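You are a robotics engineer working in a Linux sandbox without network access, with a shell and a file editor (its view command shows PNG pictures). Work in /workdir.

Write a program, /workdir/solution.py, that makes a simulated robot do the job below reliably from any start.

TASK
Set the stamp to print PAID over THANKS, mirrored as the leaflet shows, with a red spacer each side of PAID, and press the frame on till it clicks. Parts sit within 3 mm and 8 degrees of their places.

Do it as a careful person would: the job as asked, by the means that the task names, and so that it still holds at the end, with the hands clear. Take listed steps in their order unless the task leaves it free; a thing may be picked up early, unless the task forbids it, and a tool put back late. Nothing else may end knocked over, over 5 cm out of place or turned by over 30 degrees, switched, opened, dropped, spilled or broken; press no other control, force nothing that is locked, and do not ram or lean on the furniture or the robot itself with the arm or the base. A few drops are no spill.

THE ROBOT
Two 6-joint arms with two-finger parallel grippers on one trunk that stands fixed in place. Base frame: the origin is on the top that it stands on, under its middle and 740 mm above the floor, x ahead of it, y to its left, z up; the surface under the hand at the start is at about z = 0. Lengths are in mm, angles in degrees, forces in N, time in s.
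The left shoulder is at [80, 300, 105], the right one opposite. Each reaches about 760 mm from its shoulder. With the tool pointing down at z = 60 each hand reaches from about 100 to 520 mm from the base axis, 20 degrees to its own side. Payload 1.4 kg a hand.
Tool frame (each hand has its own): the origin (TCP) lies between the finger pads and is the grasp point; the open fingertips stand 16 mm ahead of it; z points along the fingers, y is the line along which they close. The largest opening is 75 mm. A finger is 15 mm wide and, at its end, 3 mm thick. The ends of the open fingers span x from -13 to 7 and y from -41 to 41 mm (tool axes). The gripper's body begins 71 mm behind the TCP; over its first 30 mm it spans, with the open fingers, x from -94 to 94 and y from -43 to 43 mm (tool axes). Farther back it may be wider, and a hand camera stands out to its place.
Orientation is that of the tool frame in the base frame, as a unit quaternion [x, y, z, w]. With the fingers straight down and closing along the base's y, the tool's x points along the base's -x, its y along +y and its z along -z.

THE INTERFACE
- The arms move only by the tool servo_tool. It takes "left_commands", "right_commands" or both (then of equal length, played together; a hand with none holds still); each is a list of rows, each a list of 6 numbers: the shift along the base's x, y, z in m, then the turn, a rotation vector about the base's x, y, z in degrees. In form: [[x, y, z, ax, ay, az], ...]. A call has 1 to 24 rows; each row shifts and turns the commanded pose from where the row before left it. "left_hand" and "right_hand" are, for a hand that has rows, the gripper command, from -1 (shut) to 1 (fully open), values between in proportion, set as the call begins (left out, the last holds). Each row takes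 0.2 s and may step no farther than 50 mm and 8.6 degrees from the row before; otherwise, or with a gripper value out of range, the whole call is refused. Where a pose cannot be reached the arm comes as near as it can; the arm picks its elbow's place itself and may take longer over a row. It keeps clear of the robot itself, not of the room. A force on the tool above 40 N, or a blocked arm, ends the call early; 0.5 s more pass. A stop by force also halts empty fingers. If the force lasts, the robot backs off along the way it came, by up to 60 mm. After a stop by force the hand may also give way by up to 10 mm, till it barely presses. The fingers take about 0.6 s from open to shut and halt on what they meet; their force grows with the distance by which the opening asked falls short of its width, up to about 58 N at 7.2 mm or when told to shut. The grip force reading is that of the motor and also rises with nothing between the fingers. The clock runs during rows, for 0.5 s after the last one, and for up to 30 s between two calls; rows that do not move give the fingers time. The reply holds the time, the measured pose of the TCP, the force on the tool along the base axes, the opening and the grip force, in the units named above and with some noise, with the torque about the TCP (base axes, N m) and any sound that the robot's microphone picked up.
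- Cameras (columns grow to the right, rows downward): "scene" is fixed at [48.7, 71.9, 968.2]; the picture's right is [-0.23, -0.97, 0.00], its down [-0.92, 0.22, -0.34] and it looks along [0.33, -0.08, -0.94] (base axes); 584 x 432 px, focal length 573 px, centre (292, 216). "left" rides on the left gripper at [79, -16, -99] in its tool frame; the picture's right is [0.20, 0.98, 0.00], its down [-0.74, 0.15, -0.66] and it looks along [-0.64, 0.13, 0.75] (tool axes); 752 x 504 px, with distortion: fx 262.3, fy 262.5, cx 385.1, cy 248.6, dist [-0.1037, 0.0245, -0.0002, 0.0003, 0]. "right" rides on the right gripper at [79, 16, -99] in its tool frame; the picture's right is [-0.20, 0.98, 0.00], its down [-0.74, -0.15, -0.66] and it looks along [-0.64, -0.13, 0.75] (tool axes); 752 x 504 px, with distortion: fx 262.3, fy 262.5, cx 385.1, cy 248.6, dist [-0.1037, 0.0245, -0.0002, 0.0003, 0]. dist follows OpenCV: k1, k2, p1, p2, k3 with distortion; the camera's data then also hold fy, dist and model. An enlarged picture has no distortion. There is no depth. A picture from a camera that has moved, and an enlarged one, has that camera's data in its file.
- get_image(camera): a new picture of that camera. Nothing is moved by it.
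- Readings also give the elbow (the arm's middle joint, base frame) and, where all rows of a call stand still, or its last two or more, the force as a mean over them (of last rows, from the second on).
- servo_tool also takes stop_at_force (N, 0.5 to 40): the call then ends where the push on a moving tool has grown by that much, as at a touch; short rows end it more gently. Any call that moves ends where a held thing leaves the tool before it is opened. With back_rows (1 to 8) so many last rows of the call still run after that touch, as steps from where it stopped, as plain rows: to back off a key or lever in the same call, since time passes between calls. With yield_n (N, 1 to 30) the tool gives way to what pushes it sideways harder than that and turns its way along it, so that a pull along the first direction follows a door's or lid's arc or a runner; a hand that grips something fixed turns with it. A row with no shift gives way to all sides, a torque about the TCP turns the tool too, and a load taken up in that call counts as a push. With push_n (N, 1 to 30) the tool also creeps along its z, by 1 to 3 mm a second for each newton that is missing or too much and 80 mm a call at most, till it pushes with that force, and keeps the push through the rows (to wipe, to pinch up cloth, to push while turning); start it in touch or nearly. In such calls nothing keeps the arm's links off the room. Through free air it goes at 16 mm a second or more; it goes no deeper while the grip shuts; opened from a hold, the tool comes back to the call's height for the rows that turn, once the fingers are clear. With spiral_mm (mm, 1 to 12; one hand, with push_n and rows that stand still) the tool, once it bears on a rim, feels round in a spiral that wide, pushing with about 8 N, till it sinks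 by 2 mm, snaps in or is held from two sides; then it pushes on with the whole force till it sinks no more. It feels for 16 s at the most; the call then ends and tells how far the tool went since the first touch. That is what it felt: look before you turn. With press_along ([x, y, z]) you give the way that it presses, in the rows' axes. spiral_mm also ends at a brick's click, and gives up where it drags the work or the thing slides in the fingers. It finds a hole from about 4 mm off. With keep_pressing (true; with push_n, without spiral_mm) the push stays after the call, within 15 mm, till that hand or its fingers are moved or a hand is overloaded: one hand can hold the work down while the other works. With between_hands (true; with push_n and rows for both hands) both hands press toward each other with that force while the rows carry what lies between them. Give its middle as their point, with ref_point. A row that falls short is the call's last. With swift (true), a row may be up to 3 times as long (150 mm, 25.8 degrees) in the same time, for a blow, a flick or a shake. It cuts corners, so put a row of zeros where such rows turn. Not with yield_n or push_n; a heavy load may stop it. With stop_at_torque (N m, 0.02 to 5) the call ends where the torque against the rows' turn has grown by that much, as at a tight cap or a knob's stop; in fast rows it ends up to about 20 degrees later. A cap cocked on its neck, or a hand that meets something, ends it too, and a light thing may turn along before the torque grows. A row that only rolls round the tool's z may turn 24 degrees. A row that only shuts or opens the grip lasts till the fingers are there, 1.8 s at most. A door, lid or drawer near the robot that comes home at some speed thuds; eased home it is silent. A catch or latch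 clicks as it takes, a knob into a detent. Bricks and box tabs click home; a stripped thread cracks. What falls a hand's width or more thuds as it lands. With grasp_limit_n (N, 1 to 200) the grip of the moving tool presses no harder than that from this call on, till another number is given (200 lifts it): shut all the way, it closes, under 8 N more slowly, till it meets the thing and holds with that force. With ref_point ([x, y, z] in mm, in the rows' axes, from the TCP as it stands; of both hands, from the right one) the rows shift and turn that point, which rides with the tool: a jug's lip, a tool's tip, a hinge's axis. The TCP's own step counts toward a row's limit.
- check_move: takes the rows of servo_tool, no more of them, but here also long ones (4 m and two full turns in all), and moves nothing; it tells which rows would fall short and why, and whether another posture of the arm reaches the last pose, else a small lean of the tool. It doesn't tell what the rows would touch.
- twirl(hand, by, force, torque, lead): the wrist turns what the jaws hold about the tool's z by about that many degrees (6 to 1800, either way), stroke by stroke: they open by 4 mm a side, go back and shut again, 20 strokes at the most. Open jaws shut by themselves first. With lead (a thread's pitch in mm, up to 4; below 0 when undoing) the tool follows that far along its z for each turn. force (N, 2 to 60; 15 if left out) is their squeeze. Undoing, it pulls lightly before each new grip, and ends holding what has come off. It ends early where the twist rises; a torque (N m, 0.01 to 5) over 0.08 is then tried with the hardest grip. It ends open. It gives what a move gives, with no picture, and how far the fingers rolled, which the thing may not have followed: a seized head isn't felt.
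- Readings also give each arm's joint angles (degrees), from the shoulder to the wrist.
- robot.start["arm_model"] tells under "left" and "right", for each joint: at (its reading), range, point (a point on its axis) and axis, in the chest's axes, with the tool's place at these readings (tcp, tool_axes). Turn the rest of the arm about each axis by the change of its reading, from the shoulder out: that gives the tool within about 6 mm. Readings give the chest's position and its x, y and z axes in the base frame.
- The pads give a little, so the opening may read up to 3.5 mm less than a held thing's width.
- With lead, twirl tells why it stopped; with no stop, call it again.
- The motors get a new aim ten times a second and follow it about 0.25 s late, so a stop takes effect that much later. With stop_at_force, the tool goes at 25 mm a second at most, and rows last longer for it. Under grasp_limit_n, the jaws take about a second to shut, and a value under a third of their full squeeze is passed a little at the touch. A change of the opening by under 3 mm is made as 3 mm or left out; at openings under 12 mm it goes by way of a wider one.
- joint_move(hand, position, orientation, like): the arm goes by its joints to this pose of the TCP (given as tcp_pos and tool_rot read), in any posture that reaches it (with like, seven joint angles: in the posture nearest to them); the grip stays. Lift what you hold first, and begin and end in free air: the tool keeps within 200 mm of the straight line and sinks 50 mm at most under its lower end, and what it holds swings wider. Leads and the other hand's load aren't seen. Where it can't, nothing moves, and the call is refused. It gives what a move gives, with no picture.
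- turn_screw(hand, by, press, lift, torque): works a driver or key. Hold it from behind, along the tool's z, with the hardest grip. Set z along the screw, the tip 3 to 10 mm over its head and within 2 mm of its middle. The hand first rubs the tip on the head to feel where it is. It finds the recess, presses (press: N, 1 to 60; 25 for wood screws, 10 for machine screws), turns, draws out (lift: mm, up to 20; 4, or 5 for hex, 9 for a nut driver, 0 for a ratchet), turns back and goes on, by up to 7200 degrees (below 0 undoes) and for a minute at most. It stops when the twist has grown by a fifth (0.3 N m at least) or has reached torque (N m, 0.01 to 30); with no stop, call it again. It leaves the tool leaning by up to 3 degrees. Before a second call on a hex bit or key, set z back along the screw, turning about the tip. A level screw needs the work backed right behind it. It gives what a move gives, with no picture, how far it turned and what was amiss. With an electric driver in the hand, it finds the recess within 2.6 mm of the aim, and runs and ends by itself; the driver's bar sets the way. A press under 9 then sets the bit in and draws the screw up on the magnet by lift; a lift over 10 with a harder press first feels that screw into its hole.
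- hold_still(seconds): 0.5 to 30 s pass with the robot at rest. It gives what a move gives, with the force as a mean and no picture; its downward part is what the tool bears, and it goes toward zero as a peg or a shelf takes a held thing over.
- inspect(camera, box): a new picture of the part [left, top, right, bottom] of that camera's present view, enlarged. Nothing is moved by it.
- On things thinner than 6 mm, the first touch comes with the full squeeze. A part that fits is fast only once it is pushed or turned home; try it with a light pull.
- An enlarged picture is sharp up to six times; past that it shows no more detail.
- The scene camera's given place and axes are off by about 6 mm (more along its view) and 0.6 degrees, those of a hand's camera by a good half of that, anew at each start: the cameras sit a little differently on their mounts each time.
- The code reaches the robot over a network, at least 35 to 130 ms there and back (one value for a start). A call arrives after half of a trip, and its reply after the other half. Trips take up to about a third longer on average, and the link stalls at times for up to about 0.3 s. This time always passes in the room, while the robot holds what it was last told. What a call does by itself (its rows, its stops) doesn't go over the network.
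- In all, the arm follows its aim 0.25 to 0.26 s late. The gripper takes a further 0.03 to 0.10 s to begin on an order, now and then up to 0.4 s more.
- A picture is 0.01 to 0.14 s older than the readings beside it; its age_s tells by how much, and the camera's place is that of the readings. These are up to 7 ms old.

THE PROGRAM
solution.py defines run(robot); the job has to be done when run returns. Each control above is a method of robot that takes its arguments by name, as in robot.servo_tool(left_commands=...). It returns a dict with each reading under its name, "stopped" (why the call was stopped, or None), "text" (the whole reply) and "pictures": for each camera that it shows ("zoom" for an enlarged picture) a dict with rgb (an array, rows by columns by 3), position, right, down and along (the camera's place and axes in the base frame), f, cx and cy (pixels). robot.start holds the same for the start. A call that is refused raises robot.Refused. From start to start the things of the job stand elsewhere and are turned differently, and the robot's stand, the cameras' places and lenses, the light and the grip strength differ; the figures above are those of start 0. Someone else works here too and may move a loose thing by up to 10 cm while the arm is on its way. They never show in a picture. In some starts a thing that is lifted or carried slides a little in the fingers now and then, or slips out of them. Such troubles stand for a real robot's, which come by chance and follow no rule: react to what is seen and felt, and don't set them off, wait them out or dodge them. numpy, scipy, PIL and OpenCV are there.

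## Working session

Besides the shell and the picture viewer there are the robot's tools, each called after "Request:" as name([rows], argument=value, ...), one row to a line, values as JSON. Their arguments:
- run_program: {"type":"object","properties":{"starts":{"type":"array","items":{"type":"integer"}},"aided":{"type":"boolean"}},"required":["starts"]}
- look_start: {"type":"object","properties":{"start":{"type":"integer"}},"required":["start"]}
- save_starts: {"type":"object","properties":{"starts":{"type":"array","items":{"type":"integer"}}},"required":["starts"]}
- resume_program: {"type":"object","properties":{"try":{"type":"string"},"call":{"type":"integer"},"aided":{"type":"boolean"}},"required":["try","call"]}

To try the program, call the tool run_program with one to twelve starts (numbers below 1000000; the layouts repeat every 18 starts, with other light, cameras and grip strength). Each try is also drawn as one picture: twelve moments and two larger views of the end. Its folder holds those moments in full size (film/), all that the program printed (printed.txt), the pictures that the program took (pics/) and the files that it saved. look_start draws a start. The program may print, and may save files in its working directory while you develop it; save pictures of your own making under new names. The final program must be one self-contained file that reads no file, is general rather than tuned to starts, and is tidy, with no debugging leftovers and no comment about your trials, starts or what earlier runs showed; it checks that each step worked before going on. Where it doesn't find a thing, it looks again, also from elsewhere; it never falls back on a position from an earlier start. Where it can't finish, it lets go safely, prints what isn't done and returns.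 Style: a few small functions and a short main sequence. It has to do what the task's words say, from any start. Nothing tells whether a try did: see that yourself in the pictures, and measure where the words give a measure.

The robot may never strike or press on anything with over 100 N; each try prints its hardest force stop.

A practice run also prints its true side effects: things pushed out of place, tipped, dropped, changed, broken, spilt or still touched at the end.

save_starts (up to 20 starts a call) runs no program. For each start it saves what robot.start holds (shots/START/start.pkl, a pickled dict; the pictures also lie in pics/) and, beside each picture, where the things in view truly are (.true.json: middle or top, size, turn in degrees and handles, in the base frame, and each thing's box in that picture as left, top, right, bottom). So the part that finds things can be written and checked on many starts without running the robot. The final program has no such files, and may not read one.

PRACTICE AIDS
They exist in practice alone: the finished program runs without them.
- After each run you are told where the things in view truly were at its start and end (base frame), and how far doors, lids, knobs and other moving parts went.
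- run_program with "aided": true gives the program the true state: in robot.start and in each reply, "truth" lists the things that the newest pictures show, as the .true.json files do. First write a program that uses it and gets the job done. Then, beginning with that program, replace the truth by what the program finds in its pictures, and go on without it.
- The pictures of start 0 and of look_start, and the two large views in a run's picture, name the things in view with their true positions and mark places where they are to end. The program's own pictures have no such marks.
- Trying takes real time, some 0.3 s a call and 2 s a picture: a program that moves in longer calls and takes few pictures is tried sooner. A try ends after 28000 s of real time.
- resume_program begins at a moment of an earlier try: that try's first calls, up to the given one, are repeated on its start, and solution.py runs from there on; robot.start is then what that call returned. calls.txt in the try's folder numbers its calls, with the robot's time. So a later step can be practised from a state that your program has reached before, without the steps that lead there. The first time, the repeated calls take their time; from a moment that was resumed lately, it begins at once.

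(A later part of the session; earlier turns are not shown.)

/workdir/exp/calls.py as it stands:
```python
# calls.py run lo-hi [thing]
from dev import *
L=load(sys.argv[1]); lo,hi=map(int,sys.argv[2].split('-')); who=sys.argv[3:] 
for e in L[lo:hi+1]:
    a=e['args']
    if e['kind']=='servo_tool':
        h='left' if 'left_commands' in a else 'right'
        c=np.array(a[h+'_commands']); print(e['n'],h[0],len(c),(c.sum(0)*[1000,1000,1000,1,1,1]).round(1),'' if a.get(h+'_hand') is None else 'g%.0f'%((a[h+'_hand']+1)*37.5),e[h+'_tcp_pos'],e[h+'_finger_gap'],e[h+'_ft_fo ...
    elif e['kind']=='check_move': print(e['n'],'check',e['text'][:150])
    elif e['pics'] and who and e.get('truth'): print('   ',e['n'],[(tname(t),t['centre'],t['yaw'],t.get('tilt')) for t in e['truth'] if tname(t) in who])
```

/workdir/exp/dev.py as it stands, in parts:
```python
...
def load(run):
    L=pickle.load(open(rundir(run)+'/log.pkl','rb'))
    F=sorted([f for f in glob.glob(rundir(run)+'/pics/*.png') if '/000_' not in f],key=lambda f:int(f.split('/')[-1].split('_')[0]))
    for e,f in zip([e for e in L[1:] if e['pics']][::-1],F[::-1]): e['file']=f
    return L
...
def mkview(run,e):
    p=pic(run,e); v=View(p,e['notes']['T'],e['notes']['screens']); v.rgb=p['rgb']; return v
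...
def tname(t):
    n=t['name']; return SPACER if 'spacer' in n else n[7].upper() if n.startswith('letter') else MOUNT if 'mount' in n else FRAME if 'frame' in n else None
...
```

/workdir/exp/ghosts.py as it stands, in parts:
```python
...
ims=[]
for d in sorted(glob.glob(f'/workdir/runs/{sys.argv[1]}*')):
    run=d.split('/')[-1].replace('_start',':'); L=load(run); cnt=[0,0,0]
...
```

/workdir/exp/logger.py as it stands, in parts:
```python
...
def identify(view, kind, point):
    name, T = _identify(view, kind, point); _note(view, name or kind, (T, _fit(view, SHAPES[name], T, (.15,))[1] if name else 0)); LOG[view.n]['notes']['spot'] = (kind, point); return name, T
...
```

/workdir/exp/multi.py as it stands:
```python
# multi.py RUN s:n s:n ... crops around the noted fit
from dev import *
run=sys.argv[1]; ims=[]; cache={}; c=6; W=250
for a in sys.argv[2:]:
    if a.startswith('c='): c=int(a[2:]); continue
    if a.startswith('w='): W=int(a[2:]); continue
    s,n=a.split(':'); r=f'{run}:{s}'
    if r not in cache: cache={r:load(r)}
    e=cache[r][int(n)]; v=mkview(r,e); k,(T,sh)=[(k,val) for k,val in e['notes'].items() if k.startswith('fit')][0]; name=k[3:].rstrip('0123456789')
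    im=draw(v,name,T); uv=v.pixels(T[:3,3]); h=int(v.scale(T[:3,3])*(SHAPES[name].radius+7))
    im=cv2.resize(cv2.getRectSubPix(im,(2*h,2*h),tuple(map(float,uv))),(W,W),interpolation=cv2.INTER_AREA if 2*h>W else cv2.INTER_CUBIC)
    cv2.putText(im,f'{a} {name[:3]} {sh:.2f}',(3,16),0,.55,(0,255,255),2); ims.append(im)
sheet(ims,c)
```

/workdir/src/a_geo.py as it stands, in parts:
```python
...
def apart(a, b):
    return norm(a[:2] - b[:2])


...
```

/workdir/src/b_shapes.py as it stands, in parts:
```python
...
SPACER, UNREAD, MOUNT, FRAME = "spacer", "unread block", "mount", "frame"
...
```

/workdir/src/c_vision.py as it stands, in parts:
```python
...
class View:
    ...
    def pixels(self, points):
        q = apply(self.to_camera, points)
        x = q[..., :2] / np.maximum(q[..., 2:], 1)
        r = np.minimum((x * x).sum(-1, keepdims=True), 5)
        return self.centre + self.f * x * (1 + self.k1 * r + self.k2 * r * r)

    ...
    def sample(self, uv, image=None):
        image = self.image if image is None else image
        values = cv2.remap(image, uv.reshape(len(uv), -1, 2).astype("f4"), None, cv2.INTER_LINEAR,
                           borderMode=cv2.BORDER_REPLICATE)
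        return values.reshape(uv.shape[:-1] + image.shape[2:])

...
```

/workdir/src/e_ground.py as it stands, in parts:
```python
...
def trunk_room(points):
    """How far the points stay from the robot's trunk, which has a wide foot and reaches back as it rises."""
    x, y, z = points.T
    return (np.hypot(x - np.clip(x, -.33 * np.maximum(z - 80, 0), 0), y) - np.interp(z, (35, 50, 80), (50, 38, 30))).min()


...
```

View /workdir/pics/g1.png

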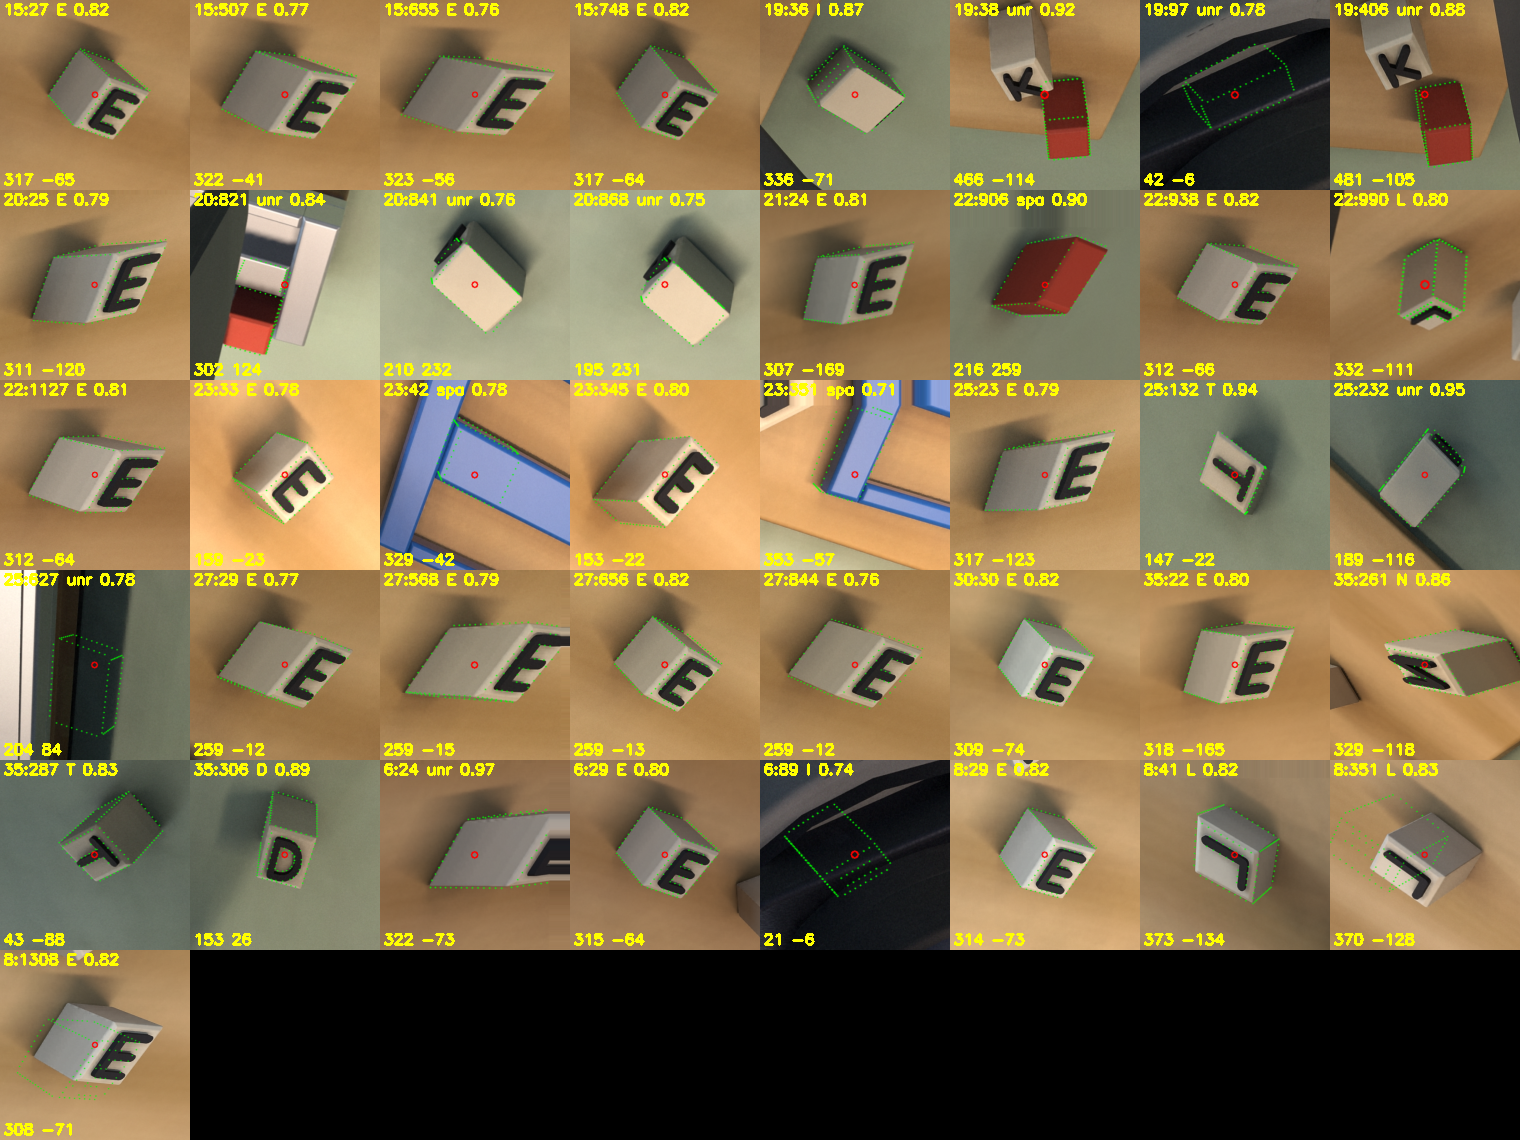

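View /workdir/pics/g2.png

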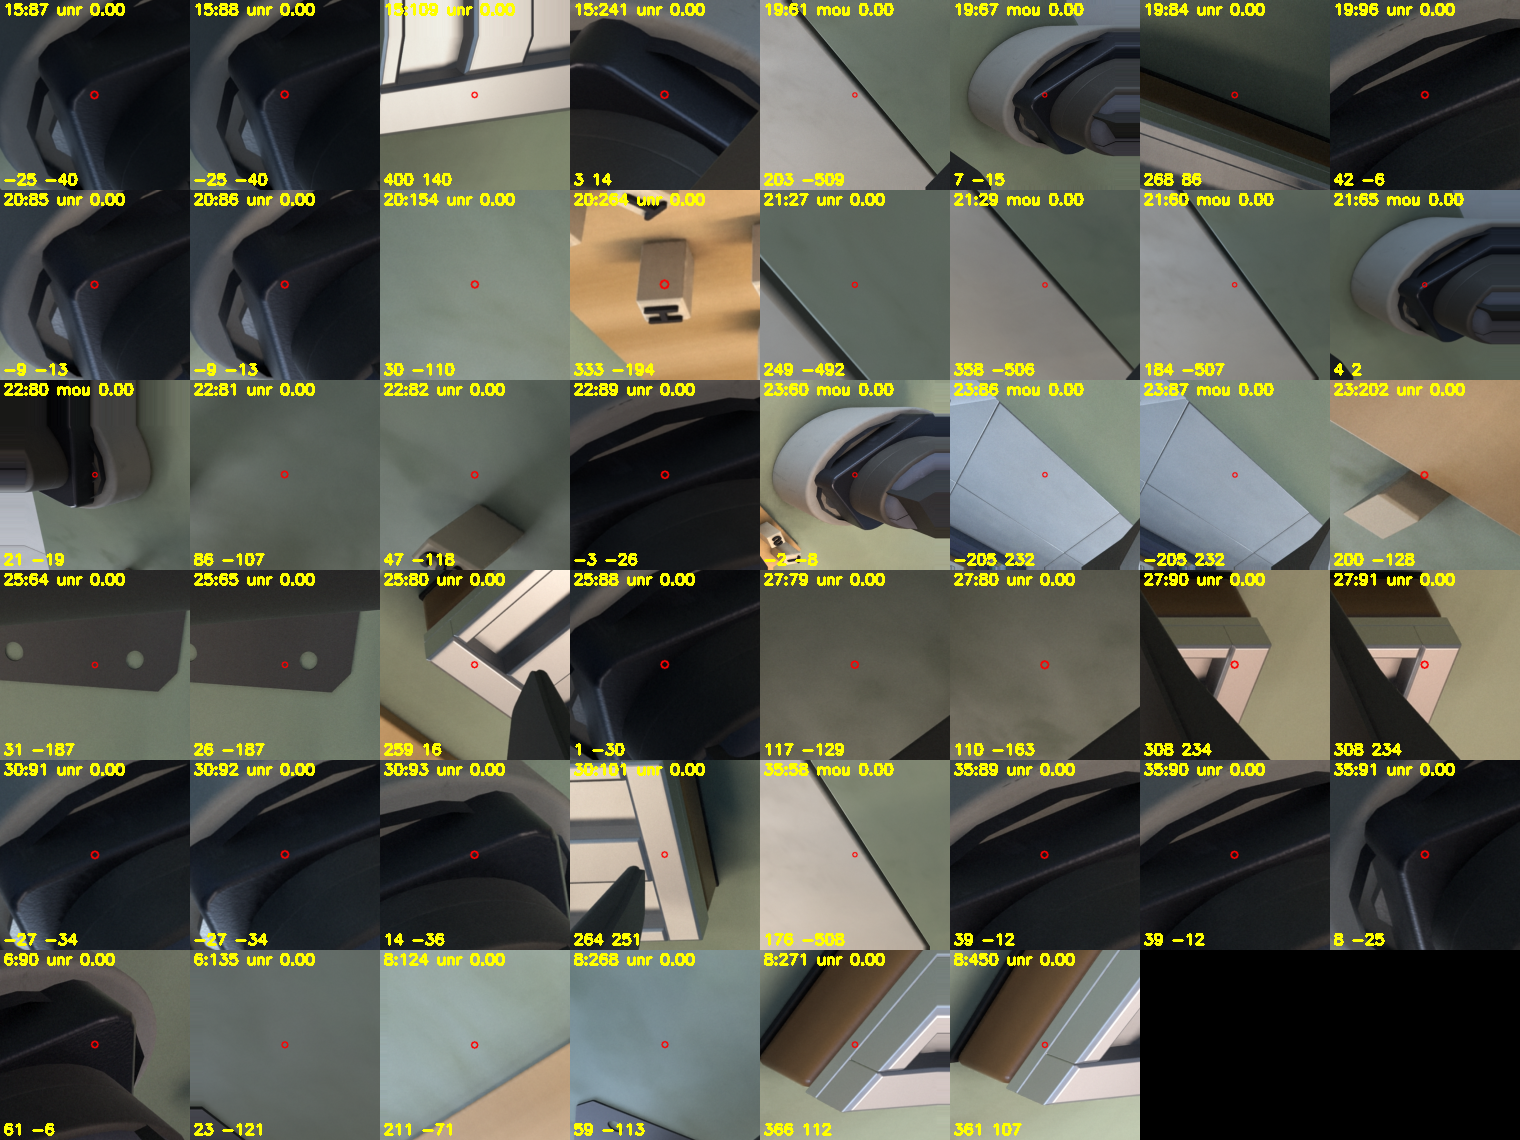

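View /workdir/pics/m.png

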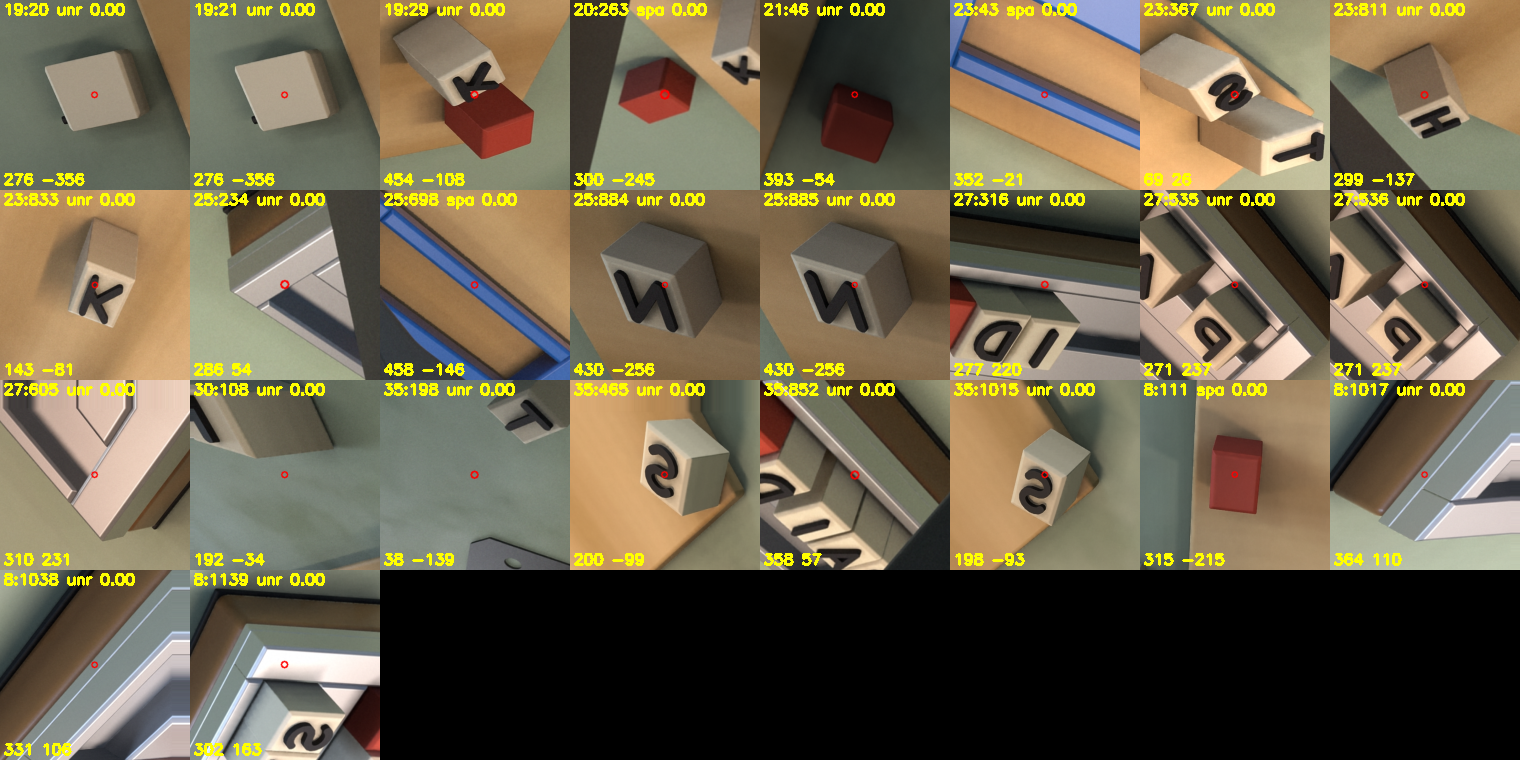

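```bash
cd /workdir/exp; python calls.py 23:15 306-323 D | cut -c1-150; python calls.py 23:35 128-137 spacer | cut -c1-150;python calls.py 23:35 874-882 spacer | cut -c1-150; python calls.py 23:25 846-852 spacer | cut -c1-170; python calls.py 23:22 492-499 A | cut -c1-170; python multi.py 23 15:311 15:313 15:315 15:317 15:319 35:131 35:133 c=4 w=350
```

```text
    306 [('D', [40.0, -162.0, 13.0], 15.0, 0)]
307 check every row is in reach
308 check every row is in reach
309 check left hand would fall short: row 6, 7 (row 6: the arm would meet the robot's body; short by 19.0 mm and 0.0 degrees; no clear posture reaches
310 check every row is in reach
311 check left hand would fall short: row 7, 8 (row 7: the arm would meet the robot's body; short by 10.0 mm and 0.0 degrees; no clear posture reaches
312 check every row is in reach
313 check every row is in reach
314 l 14 [-52.9 -48.  -16.7   7.   16.4  60. ] g26 [45.9, -164.1, 75.7] 25.9 [0.1, 0.9, -0.1]  
    315 [('D', [40.0, -162.0, 13.0], 15.0, 0)]
316 l 2 [ -5.5  -3.1 -13.7   1.3  -1.    0.4]  [39.9, -167.0, 63.1] 25.9 [0.7, 2.4, 0.0]  
    317 [('D', [40.0, -162.0, 13.0], 15.0, 0)]
318 l 2 [  0.1   0.2 -17.6  -0.2  -0.4  -0.6]  [39.3, -168.2, 56.0] 25.9 [0.4, 1.0, 0.1]  
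    319 [('D', [40.0, -162.0, 13.0], 15.0, 0)]
320 l 2 [  0.8   1.4 -17.3   0.    0.1  -0.6]  [39.3, -168.2, 56.0] 25.9 [-0.1, -0.5, 1.1]  
321 l 1 [  1.5   1.8 -17.6   0.    0.2  -0.6]  [39.2, -168.2, 56.0] 25.9 [0.3, 0.4, 0.1]  
322 l 5 [0. 0. 0. 0. 0. 0.] g0 [39.2, -168.1, 55.6] 0.0 [-0.1, 0.6, 0.9]  
323 l 3 [ 0.  0. 55.  0.  0. -0.]  [40.3, -167.7, 108.8] 0.0 [-0.7, 3.6, -0.7]  
    128 [('spacer', [396.0, -309.0, 19.0], 48.0, 0), ('spacer', [341.0, -53.0, 57.0], -1.0, 90)]
129 check every row is in reach
130 check every row is in reach
131 r 13 [-138.3   84.3   37.4  -33.9    1.1  -23.2]  [205.9, 19.0, 117.5] 13.9 [-0.7, -1.0, -0.8]  
    132 [('spacer', [396.0, -309.0, 19.0], 48.0, 0), ('spacer', [203.0, 26.0, 95.0], 71.0, 120)]
    133 [('spacer', [396.0, -309.0, 19.0], 48.0, 0), ('spacer', [203.0, 26.0, 95.0], 71.0, 120)]
    134 [('spacer', [396.0, -309.0, 19.0], 48.0, 0), ('spacer', [203.0, 26.0, 95.0], 71.0, 120)]
135 check every row is in reach
136 check every row is in reach
137 r 23 [ -2.1 -34.5 -55.4  12.9  35.9 -93.2]  [200.8, -15.1, 60.7] 0.0 [-0.4, -0.2, -0.1] stopped in row 23 (right hand): the held thing left the to
    874 [('spacer', [311.0, 50.0, 37.0], -176.0, 0), ('spacer', [254.0, 289.0, 11.0], 177.0, 0)]
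875 l 3 [ -2.6  -1.3 -26.8  -0.7  -1.7   0. ]  [244.7, 291.3, 55.9] 27.0 [-0.5, 0.3, 0.0]  
    876 [('spacer', [311.0, 50.0, 37.0], -176.0, 0), ('spacer', [254.0, 289.0, 11.0], 177.0, 0)]
877 l 2 [  1.9  -1.  -19.   -0.1  -0.5  -0.1]  [245.2, 291.3, 54.9] 27.0 [-0.7, -0.7, -0.2]  
    878 [('spacer', [311.0, 50.0, 37.0], -176.0, 0), ('spacer', [254.0, 289.0, 11.0], 177.0, 0)]
879 l 3 [  1.4  -0.8 -24.8  -0.1  -0.3  -0.3]  [245.1, 291.1, 54.9] 27.0 [0.4, -0.1, -0.1]  
880 l 2 [  1.9  -0.7 -24.8  -0.2  -0.2  -0.3]  [245.1, 291.1, 54.9] 27.0 [0.2, 0.4, -0.3]  
881 l 5 [0. 0. 0. 0. 0. 0.] g0 [244.7, 291.1, 54.3] 0.0 [1.7, 0.6, -0.1]  
882 l 3 [ 0.  0. 55.  0. -0.  0.]  [244.1, 291.3, 107.5] 0.0 [-0.2, 0.5, -0.8]  
    846 [('spacer', [163.0, 90.0, 11.0], -101.0, 0), ('spacer', [280.0, 108.0, 37.0], 92.0, 0)]
847 l 2 [  1.    1.7 -18.2  -0.9  -0.1   0.8]  [173.4, 96.9, 44.9] 27.0 [0.6, -0.9, -0.1]  
    848 [('spacer', [163.0, 90.0, 11.0], -101.0, 0), ('spacer', [280.0, 108.0, 37.0], 92.0, 0)]
849 l 2 [ -1.1  -2.3 -10.2  -0.2   0.3   0.1]  [173.3, 94.8, 35.2] 27.0 [-0.2, -1.6, 0.7]  
850 l 1 [-1.2 -1.1 -0.6  0.2  0.2 -0.1]  [171.3, 94.3, 33.1] 27.0 [1.9, -1.3, 0.0]  
851 l 5 [0. 0. 0. 0. 0. 0.] g0 [171.4, 94.3, 33.1] 14.1 [-0.2, 0.2, -0.2]  
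852 l 3 [ 0.   0.  55.  -0.   0.1 -0. ]  [169.6, 94.4, 85.9] 0.0 [0.8, 0.7, -0.6] stopped in row 3 (left hand): the held thing left the tool; the commanded pose is now th
    492 [('A', [190.0, 70.0, 13.0], 41.0, 0), ('A', [494.0, -9.0, 21.0], 171.0, 0)]
493 l 1 [ 0.7  2.1 -8.8 -0.2 -2.5  0.3]  [185.4, 61.5, 59.1] 26.8 [1.5, -1.7, -0.1]  
    494 [('A', [190.0, 70.0, 13.0], 41.0, 0), ('A', [494.0, -9.0, 21.0], 171.0, 0)]
495 l 2 [ -0.2  -1.  -17.6   0.4  -0.3  -1.1]  [186.0, 59.8, 43.9] 26.8 [0.7, -0.6, 0.3]  
    496 [('A', [190.0, 70.0, 13.0], 41.0, 0), ('A', [494.0, -9.0, 21.0], 171.0, 0)]
497 l 1 [ -0.5   0.6 -10.    0.2   0.2  -0.3]  [184.6, 61.2, 34.3] 26.8 [-0.1, -0.9, 0.3]  
498 l 5 [0. 0. 0. 0. 0. 0.] g0 [185.3, 60.6, 33.4] 14.4 [-0.5, -0.2, 1.2]  
499 l 3 [ 0.  0. 55. -0.  0. -0.]  [183.7, 61.7, 83.8] 0.0 [0.0, 0.9, -1.2] stopped in row 3 (left hand): the held thing left the tool; the commanded pose is now the measTraceback (most recent call last):
  File "/workdir/exp/multi.py", line 9, in <module>
    e=cache[r][int(n)]; v=mkview(r,e); k,(T,sh)=[(k,val) for k,val in e['notes'].items() if k.startswith('fit')][0]; name=k[3:].rstrip('0123456789')
                          ~~~~~~^^^^^
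  File "/workdir/exp/dev.py", line 17, in mkview
    p=pic(run,e); v=View(p,e['notes']['T'],e['notes']['screens']); v.rgb=p['rgb']; return v
  File "/workdir/exp/dev.py", line 15, in pic
    (c,p),=e['pics'].items(); f=e['file']; return dict(p,rgb=np.ascontiguousarray(cv2.imread(f)[...,::-1]))
    ^^^^^^
ValueError: not enough values to unpack (expected 1, got 0)
```

```bash
cd /workdir/exp; cat > reid.py <<'E'
# re-identify logged spots; report best share for empty spots and misses
from dev import *
rng=np.random.default_rng(1); rows_=[]
for d in sorted(glob.glob(f'/workdir/runs/{sys.argv[1]}*')):
    run=d.split('/')[-1].replace('_start',':'); L=load(run); C=[]
    for e in L:
        nt=e.get('notes',{})
        if 'spot' not in nt or nt['spot'][0] in (MOUNT,FRAME): continue
        k,(T,sh)=[(k,v) for k,v in nt.items() if k.startswith('fit')][0]
        C.append((sh==0,e))
    pick=[e for z,e in C if z][:14]+[e for z,e in C if not z][::12][:8]
    for e in pick:
        kind,p=e['notes']['spot']; v=mkview(run,e); name,T=identify(v,kind,p)
        tr=[(apart(np.array(t['centre']),p),tname(t),t['tilt']) for t in e['truth'] if tname(t)]; dist,tn,tilt=min(tr,default=(999,None,0))
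        g=np.arange(-14,14.1,1); P=p+g[:,None,None]*v.T[:3,0]+g[None,:,None]*v.T[:3,1]; c=v.sample(v.pixels(P),cv2.GaussianBlur(v.image,(0,0),2)); ed=np.hypot(norm(c[2:,1:-1]-c[:-2,1:-1],axis=2),norm(c[1:-1,2:]-c[1:-1,:-2],axis=2))
        rows_.append((run,e['n'],kind,name,tn if dist<30 else None,np.percentile(ed,95),trunk_room(np.linspace(p,v.eye,20)),p.round()))
pickle.dump(rows_,open('/workdir/pics/reid.pkl','wb'))
ok=[r for r in rows_ if r[3]]; print('named',len(ok),'edge',np.percentile([r[5] for r in ok],[0,2,10,50]),'trunk',np.percentile([r[6] for r in ok],[0,2,10]))
for r in rows_:
    if not r[3] and r[6]>10: print(r[0][4:],r[1],r[2][:3],r[4],'%.2f'%r[5],end=' | ')
E
time python reid.py 023
```

```text
named 83 edge [0.5  0.58 0.7  1.11] trunk [38.41 62.87 99.78]
15 109 unr None 1.07 | 15 338 unr None 0.83 | 15 382 unr None 0.04 | 15 568 unr None 0.04 | 15 569 unr None 0.04 | 15 726 unr None 0.70 | 15 799 unr None 0.04 | 15 800 unr None 0.03 | 19 29 unr K 1.61 | 19 112 unr None 0.06 | 19 262 unr None 0.04 | 19 359 unr None 0.04 | 19 531 unr None 0.04 | 19 572 unr None 0.93 | 19 574 unr None 0.42 | 19 582 unr None 0.05 | 19 591 unr None 0.05 | 19 660 unr None 0.60 | 20 154 unr None 0.03 | 20 263 spa K 1.57 | 20 264 unr None 1.09 | 20 385 unr None 0.53 | 20 779 unr None 0.49 | 20 839 unr None 1.06 | 20 840 unr None 0.99 | 20 869 unr None 1.06 | 20 886 unr None 0.98 | 20 887 unr None 1.12 | 20 888 unr None 1.01 | 20 900 unr spacer 0.78 | 21 27 unr None 0.03 | 21 46 unr spacer 1.39 | 21 79 unr None 0.78 | 21 80 unr None 0.80 | 21 81 unr None 0.74 | 21 85 unr None 0.05 | 21 86 unr None 0.05 | 21 90 unr None 0.05 | 21 91 unr None 0.05 | 21 104 unr None 0.05 | 21 105 unr None 0.05 | 21 106 unr None 0.06 | 22 81 unr None 0.04 | 22 82 unr None 0.27 | 22 155 unr None 0.04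 | 22 156 unr None 0.24 | 22 175 unr None 0.04 | 22 176 unr None 0.05 | 22 177 unr S 0.30 | 22 393 unr None 0.03 | 22 460 unr None 0.04 | 22 461 unr None 0.05 | 22 485 unr None 0.04 | 23 43 spa frame 1.49 | 23 202 unr None 0.49 | 23 367 unr S 1.27 | 23 416 unr None 0.03 | 23 444 unr None 0.86 | 23 550 unr None 0.04 | 23 569 unr None 0.85 | 23 593 unr None 0.88 | 23 810 unr None 1.47 | 23 811 unr H 1.44 | 23 812 unr None 0.04 | 23 813 unr None 0.04 | 23 814 unr None 0.03 | 25 64 unr None 0.63 | 25 65 unr None 0.68 | 25 80 unr None 1.04 | 25 113 unr None 0.09 | 25 135 unr None 0.06 | 25 206 unr None 0.05 | 25 234 unr mount 0.83 | 25 298 unr None 0.52 | 25 370 unr None 0.04 | 25 371 unr None 0.04 | 25 389 unr None 1.07 | 27 79 unr None 0.04 | 27 80 unr None 0.04 | 27 90 unr None 0.82 | 27 91 unr None 0.82 | 27 112 unr None 0.21 | 27 113 unr None 0.31 | 27 316 unr I 0.96 | 27 338 unr None 0.04 | 27 425 unr None 0.04 | 27 426 unr None 0.04 | 27 428 unr None 0.03 | 27 535 unr P 1.20 | 27 536 unr P 1.21 | 27 605 unr P 0.85 | 30 101 unr None 0.93 | 30 108 unr I 0.32 | 30 138 unr None 0.05 | 30 164 unr None 0.03 | 30 335 unr None 0.03 | 30 457 unr None 0.03 | 30 519 unr None 0.04 | 30 814 unr None 0.03 | 30 949 unr None 0.03 | 30 1259 unr None 0.04 | 35 198 unr T 0.04 | 35 374 unr None 1.27 | 35 465 unr S 1.34 | 35 466 unr None 1.32 | 35 852 unr A 0.96 | 35 949 unr None 1.27 | 35 1015 unr S 1.21 | 35 1016 unr S 1.24 | 6 135 unr None 0.03 | 8 124 unr None 0.06 | 8 268 unr None 0.04 | 8 271 unr None 0.67 | 8 450 unr None 0.62 | 8 602 unr None 0.03 | 8 931 unr spacer 0.60 | 8 1017 unr spacer 0.63 | 8 1036 unr None 0.03 | 8 1037 unr None 0.04 | 8 1038 unr mount 0.62 | 8 1139 unr S 0.94 | 8 1179 unr mount 1.75 | 8 1184 unr S 0.72 | 
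real	2m35.672s
user	2m34.950s
sys	0m0.899s
```

```bash
cd /workdir; wc -l src/*.py; cat src/a_geo.py src/b_shapes.py
```

```text
   98 src/a_geo.py
  121 src/b_shapes.py
  190 src/c_vision.py
  220 src/d_arm.py
  164 src/e_ground.py
  124 src/f_plan.py
  156 src/g_act.py
  175 src/h_stamp.py
  101 src/z_main.py
 1349 total
from contextlib import suppress
from copy import copy
from functools import lru_cache
from itertools import cycle, product

import cv2
import numpy as np
from numpy.linalg import inv, norm
from scipy.spatial.transform import Rotation


class Setback(Exception):
    """A step did not work."""


class OutOfReach(Setback):
    """This arm cannot do the step."""


class Slip(Setback):
    """The held thing has left the fingers."""


# ---------------------------------------------------------------- geometry (mm, degrees)


def rot(x=0.0, y=0.0, z=0.0):
    """The rotation with this rotation vector."""
    return cv2.Rodrigues(np.radians([x, y, z], dtype=float))[0]


def rotvec(R):
    return Rotation.from_matrix(R[:3, :3]).as_rotvec(degrees=True)


def pose(p=(0, 0, 0), R=np.eye(3)):
    T = np.eye(4)
    T[:3, :3], T[:3, 3] = R, p
    return T


def turn(x=0.0, y=0.0, z=0.0):
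    return pose(R=rot(x, y, z))


def raised(T, height):
    return pose((0, 0, height)) @ T


def apply(T, points):
    return np.asarray(points, float) @ T[:3, :3].T + T[:3, 3]


def nudge(T, d):
    return T @ pose(d[:3], rot(*d[3:]))


def offset(A, B):
    """Shift and turn from pose A to pose B, in A's axes."""
    M = inv(A) @ B
    return np.r_[M[:3, 3], rotvec(M)]


def unit(v):
    return v / (norm(v, axis=-1, keepdims=True) + 1e-9)


def apart(a, b):
    return norm(a[:2] - b[:2])


def heading(v):
    return np.degrees(np.arctan2(v[1], v[0]))


def aligning(a, b):
    """The least rotation that takes direction a to direction b."""
    axis = np.cross(a, b)
    return rot(*unit(axis) * np.degrees(np.arctan2(norm(axis), np.dot(a, b))))


def box(x, y, z):
    """A box from its ranges, as rows of least and greatest corner."""
    return np.sort(np.array([x, y, z], float).T, axis=0)


def lattice_points(corners, pitch):
    """Points on a box's faces, at most this far apart."""
    points = np.array(list(product(*(np.linspace(a, b, int((b - a) / pitch) + 2) for a, b in corners.T))))
    return points[(points[:, None] == corners).any((1, 2))]


def hidden(points, eye, boxes):
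    """Which points one of the boxes hides from the eye."""
    ray = (eye - points + 1e-9)[:, None]
    a, b = ((boxes[:, 0] + .1) - points[:, None]) / ray, ((boxes[:, 1] - .1) - points[:, None]) / ray
    return (np.maximum(np.minimum(a, b).max(2), 0) < np.minimum(np.maximum(a, b).min(2), 1)).any(1)


# ---------------------------------------------------------------- the parts

SPACER, UNREAD, MOUNT, FRAME = "spacer", "unread block", "mount", "frame"
BEND = [(np.sin(a), np.cos(a)) for a in np.radians(np.arange(0, 181, 30))]
S_HALF = [(0, 0), (1.5, .35), (2.8, 1.2), (3.35, 2.5), (2.9, 3.8), (1.6, 4.7), (0, 5), (-1.8, 4.6), (-3.1, 3.4)]
GLYPHS = {  # middle lines of the 2 mm strokes, mirrored, as seen on an upright block
    "P": [[(3.2, -5), (3.2, 5)] + [(-.5 - 3 * s, 2.15 + 2.85 * c) for s, c in BEND] + [(3.2, -.7)]],
    "A": [[(-4, -5), (0, 5), (4, -5)], [(-2.7, -1.8), (2.7, -1.8)]],
    "I": [[(0, -5), (0, 5)]],
    "D": [[(3.6, -5), (3.6, 5)] + [(.8 - 4.45 * s, 5 * c) for s, c in BEND] + [(3.6, -5)]],
    "T": [[(-4, 5), (4, 5)], [(0, -5), (0, 5)]],
    "H": [[(-3.5, -5), (-3.5, 5)], [(3.5, -5), (3.5, 5)], [(-3.5, 0), (3.5, 0)]],
    "N": [[(-3.4, 5), (-3.4, -5), (3.4, 5), (3.4, -5)]],
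    "K": [[(3.2, -5), (3.2, 5)], [(-3.3, 5), (3.2, -1.2)], [(-3.8, -5), (.9, .9)]],
    "S": [S_HALF, [(-x, -y) for x, y in S_HALF]],
    "L": [[(3.1, 5), (3.1, -5), (-3.3, -5)]],
    "E": [[(-3.2, 5), (3.4, 5), (3.4, -5), (-3.2, -5)], [(-2.3, 0), (3.4, 0)]],
}
X, Y, Z = np.eye(3)


def strokes(letter):
    return np.array([pair for line in GLYPHS.get(letter, []) for pair in zip(line, line[1:])], float)


def stroke_distance(points, letter):
    a, b = strokes(letter).transpose(1, 0, 2)
    d = points[..., None, :2] - a
    t = np.clip((d * (b - a)).sum(-1) / ((b - a) ** 2).sum(-1), 0, 1)
    return norm(d - t[..., None] * (b - a), axis=-1).min(-1)


def along(a, b, step):
    """The middles of equal parts of a line, and one part as a vector."""
    n = max(1, round(norm(b - a) / step))
    return [(a + (b - a) * (i + .5) / n, (b - a) / n) for i in range(n)]


def box_edges(corners, step, bevel):
    """Edge samples of a box with bevelled ends: place, run, two lines, three face normals."""
    axes = np.eye(3)
    for i, j, k in ((0, 1, 2), (1, 2, 0), (2, 0, 1)):
        for a, b in ((0, 0), (0, 1), (1, 0), (1, 1)):
            base = axes[j] * corners[a, j] + axes[k] * corners[b, k]
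            one, other, cut = axes[j] * (2 * a - 1), axes[k] * (2 * b - 1), bevel * (i < 2)
            for p, run in along(base + axes[i] * (corners[0, i] + 1), base + axes[i] * (corners[1, i] - 1), step):
                yield p, run, p - cut * other, p - cut * one, one, one + other, other


def glyph_edges(letter, step):
    """Edge samples, as in box_edges, of the raised letter."""
    for a, b in strokes(letter):
        for p, run in along(np.r_[a, 14], np.r_[b, 14], step):
            for side in (np.cross(unit(run), Z), np.cross(Z, unit(run))):
                if stroke_distance(p + 1.6 * side, letter) > 1.4:
                    yield p + side - Z, run, p + side, p + side - 2 * Z, Z, side, 0 * Z


class Shape:
    """The edges of a part made of boxes."""

    def __init__(self, boxes, step, bevel=1.0, letter=None):
        self.boxes = self.own_boxes = np.array(boxes)
        self.rows = self.own_rows = np.array([*(e for b in boxes for e in box_edges(b, step, bevel)), *glyph_edges(letter, step)])
        self.radius = norm(self.boxes, axis=2).max()
        self.size = np.ptp(self.boxes, (0, 1))
        self.points = lattice_points(np.array([self.boxes.min((0, 1)), self.boxes.max((0, 1))]), 9)

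    def fill(self, parts):
        """From now on it looks as it does with these parts in it."""
        self.boxes = np.vstack([self.own_boxes] + [p.shape.boxes + p.place for p in parts])
        self.rows = np.vstack([self.own_rows] + [p.shape.rows + np.outer([1, 0, 1, 1, 0, 0, 0], p.place) for p in parts])

    def scaled(self, factors):
        shape = copy(self)
        shape.boxes, shape.rows = self.boxes * factors, self.rows * factors
        return shape

    def edges(self, eye):
        """What the eye sees: places, runs, the two lines of each edge and how plain each line is."""
        rows = self.rows[~hidden(self.rows[:, 0], eye, self.boxes)]
        front = (((eye - rows[:, :1]) * rows[:, 4:]).sum(2) > 0).astype(int)
        weight = np.array([0, 1, .35])[front[:, :2] + front[:, 1:]]
        seen = weight.any(1)
        return rows[seen, 0], rows[seen, 1], rows[seen, 2:4], weight[seen]


def bars(length, rail, bar, z):
    """The two end bars, two rails and middle bar that both the mount and the frame have."""
    return [box((-length, length), (-bar, bar), z)] + [
        b for s in (-1, 1) for b in (box((s * length, s * 54), (-29, 29), z),
                                     box((-length, length), (s * rail, s * 29), z))]


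SHAPES = {name: Shape([box((-7, 7), (-8, 8), (-12, 12))], 1.6, letter=name) for name in [*GLYPHS, UNREAD]}
SHAPES[SPACER] = Shape([box((-7, 7), (-8, 8), (-10.5, 10.5))], 1.6)
SHAPES[MOUNT] = Shape(bars(42.9, 23.75, 7.25, (-9, 0)) + [box((-54, 54), (-29, 29), (-35, -9))], 4, .85)
SHAPES[FRAME] = Shape(bars(43.2, 24.05, 6.95, (-4.4, 4.4)), 4, .95)
GRID = np.stack(np.meshgrid(np.arange(-9, 9.1, .5), np.arange(-9, 9.1, .5), [13]), -1)[:, :, 0]
TEMPLATES = {name: np.clip(1.7 - stroke_distance(GRID[5:-5, 6:-6], name), 0, 1).astype("f4") for name in GLYPHS}


class Thing:
    """A part and its pose."""

    def __init__(self, name, T):
        self.name, self.T = name, T

    shape = property(lambda self: SHAPES[self.name or UNREAD])
    place = property(lambda self: self.T[:3, 3])
    points = property(lambda self: apply(self.T, self.shape.points))
    foot = property(lambda self: self.points[:, 2].min())
    upright = property(lambda self: self.T[2, 2] > .9)
    width = property(lambda self: self.shape.size[abs(self.T[1, :3]).argmax()])  # along y, the line of a grip

    def likenesses(self):
        """The poses in which it looks the same."""
        flips = [turn(), turn(x=180)] if self.name == SPACER else [turn()]
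        turns = [turn(), turn(z=180)] if self.name in (*"HINS", SPACER, FRAME, MOUNT, UNREAD) else [turn()]
        return [self.T @ flip @ half for flip in flips for half in turns]
```

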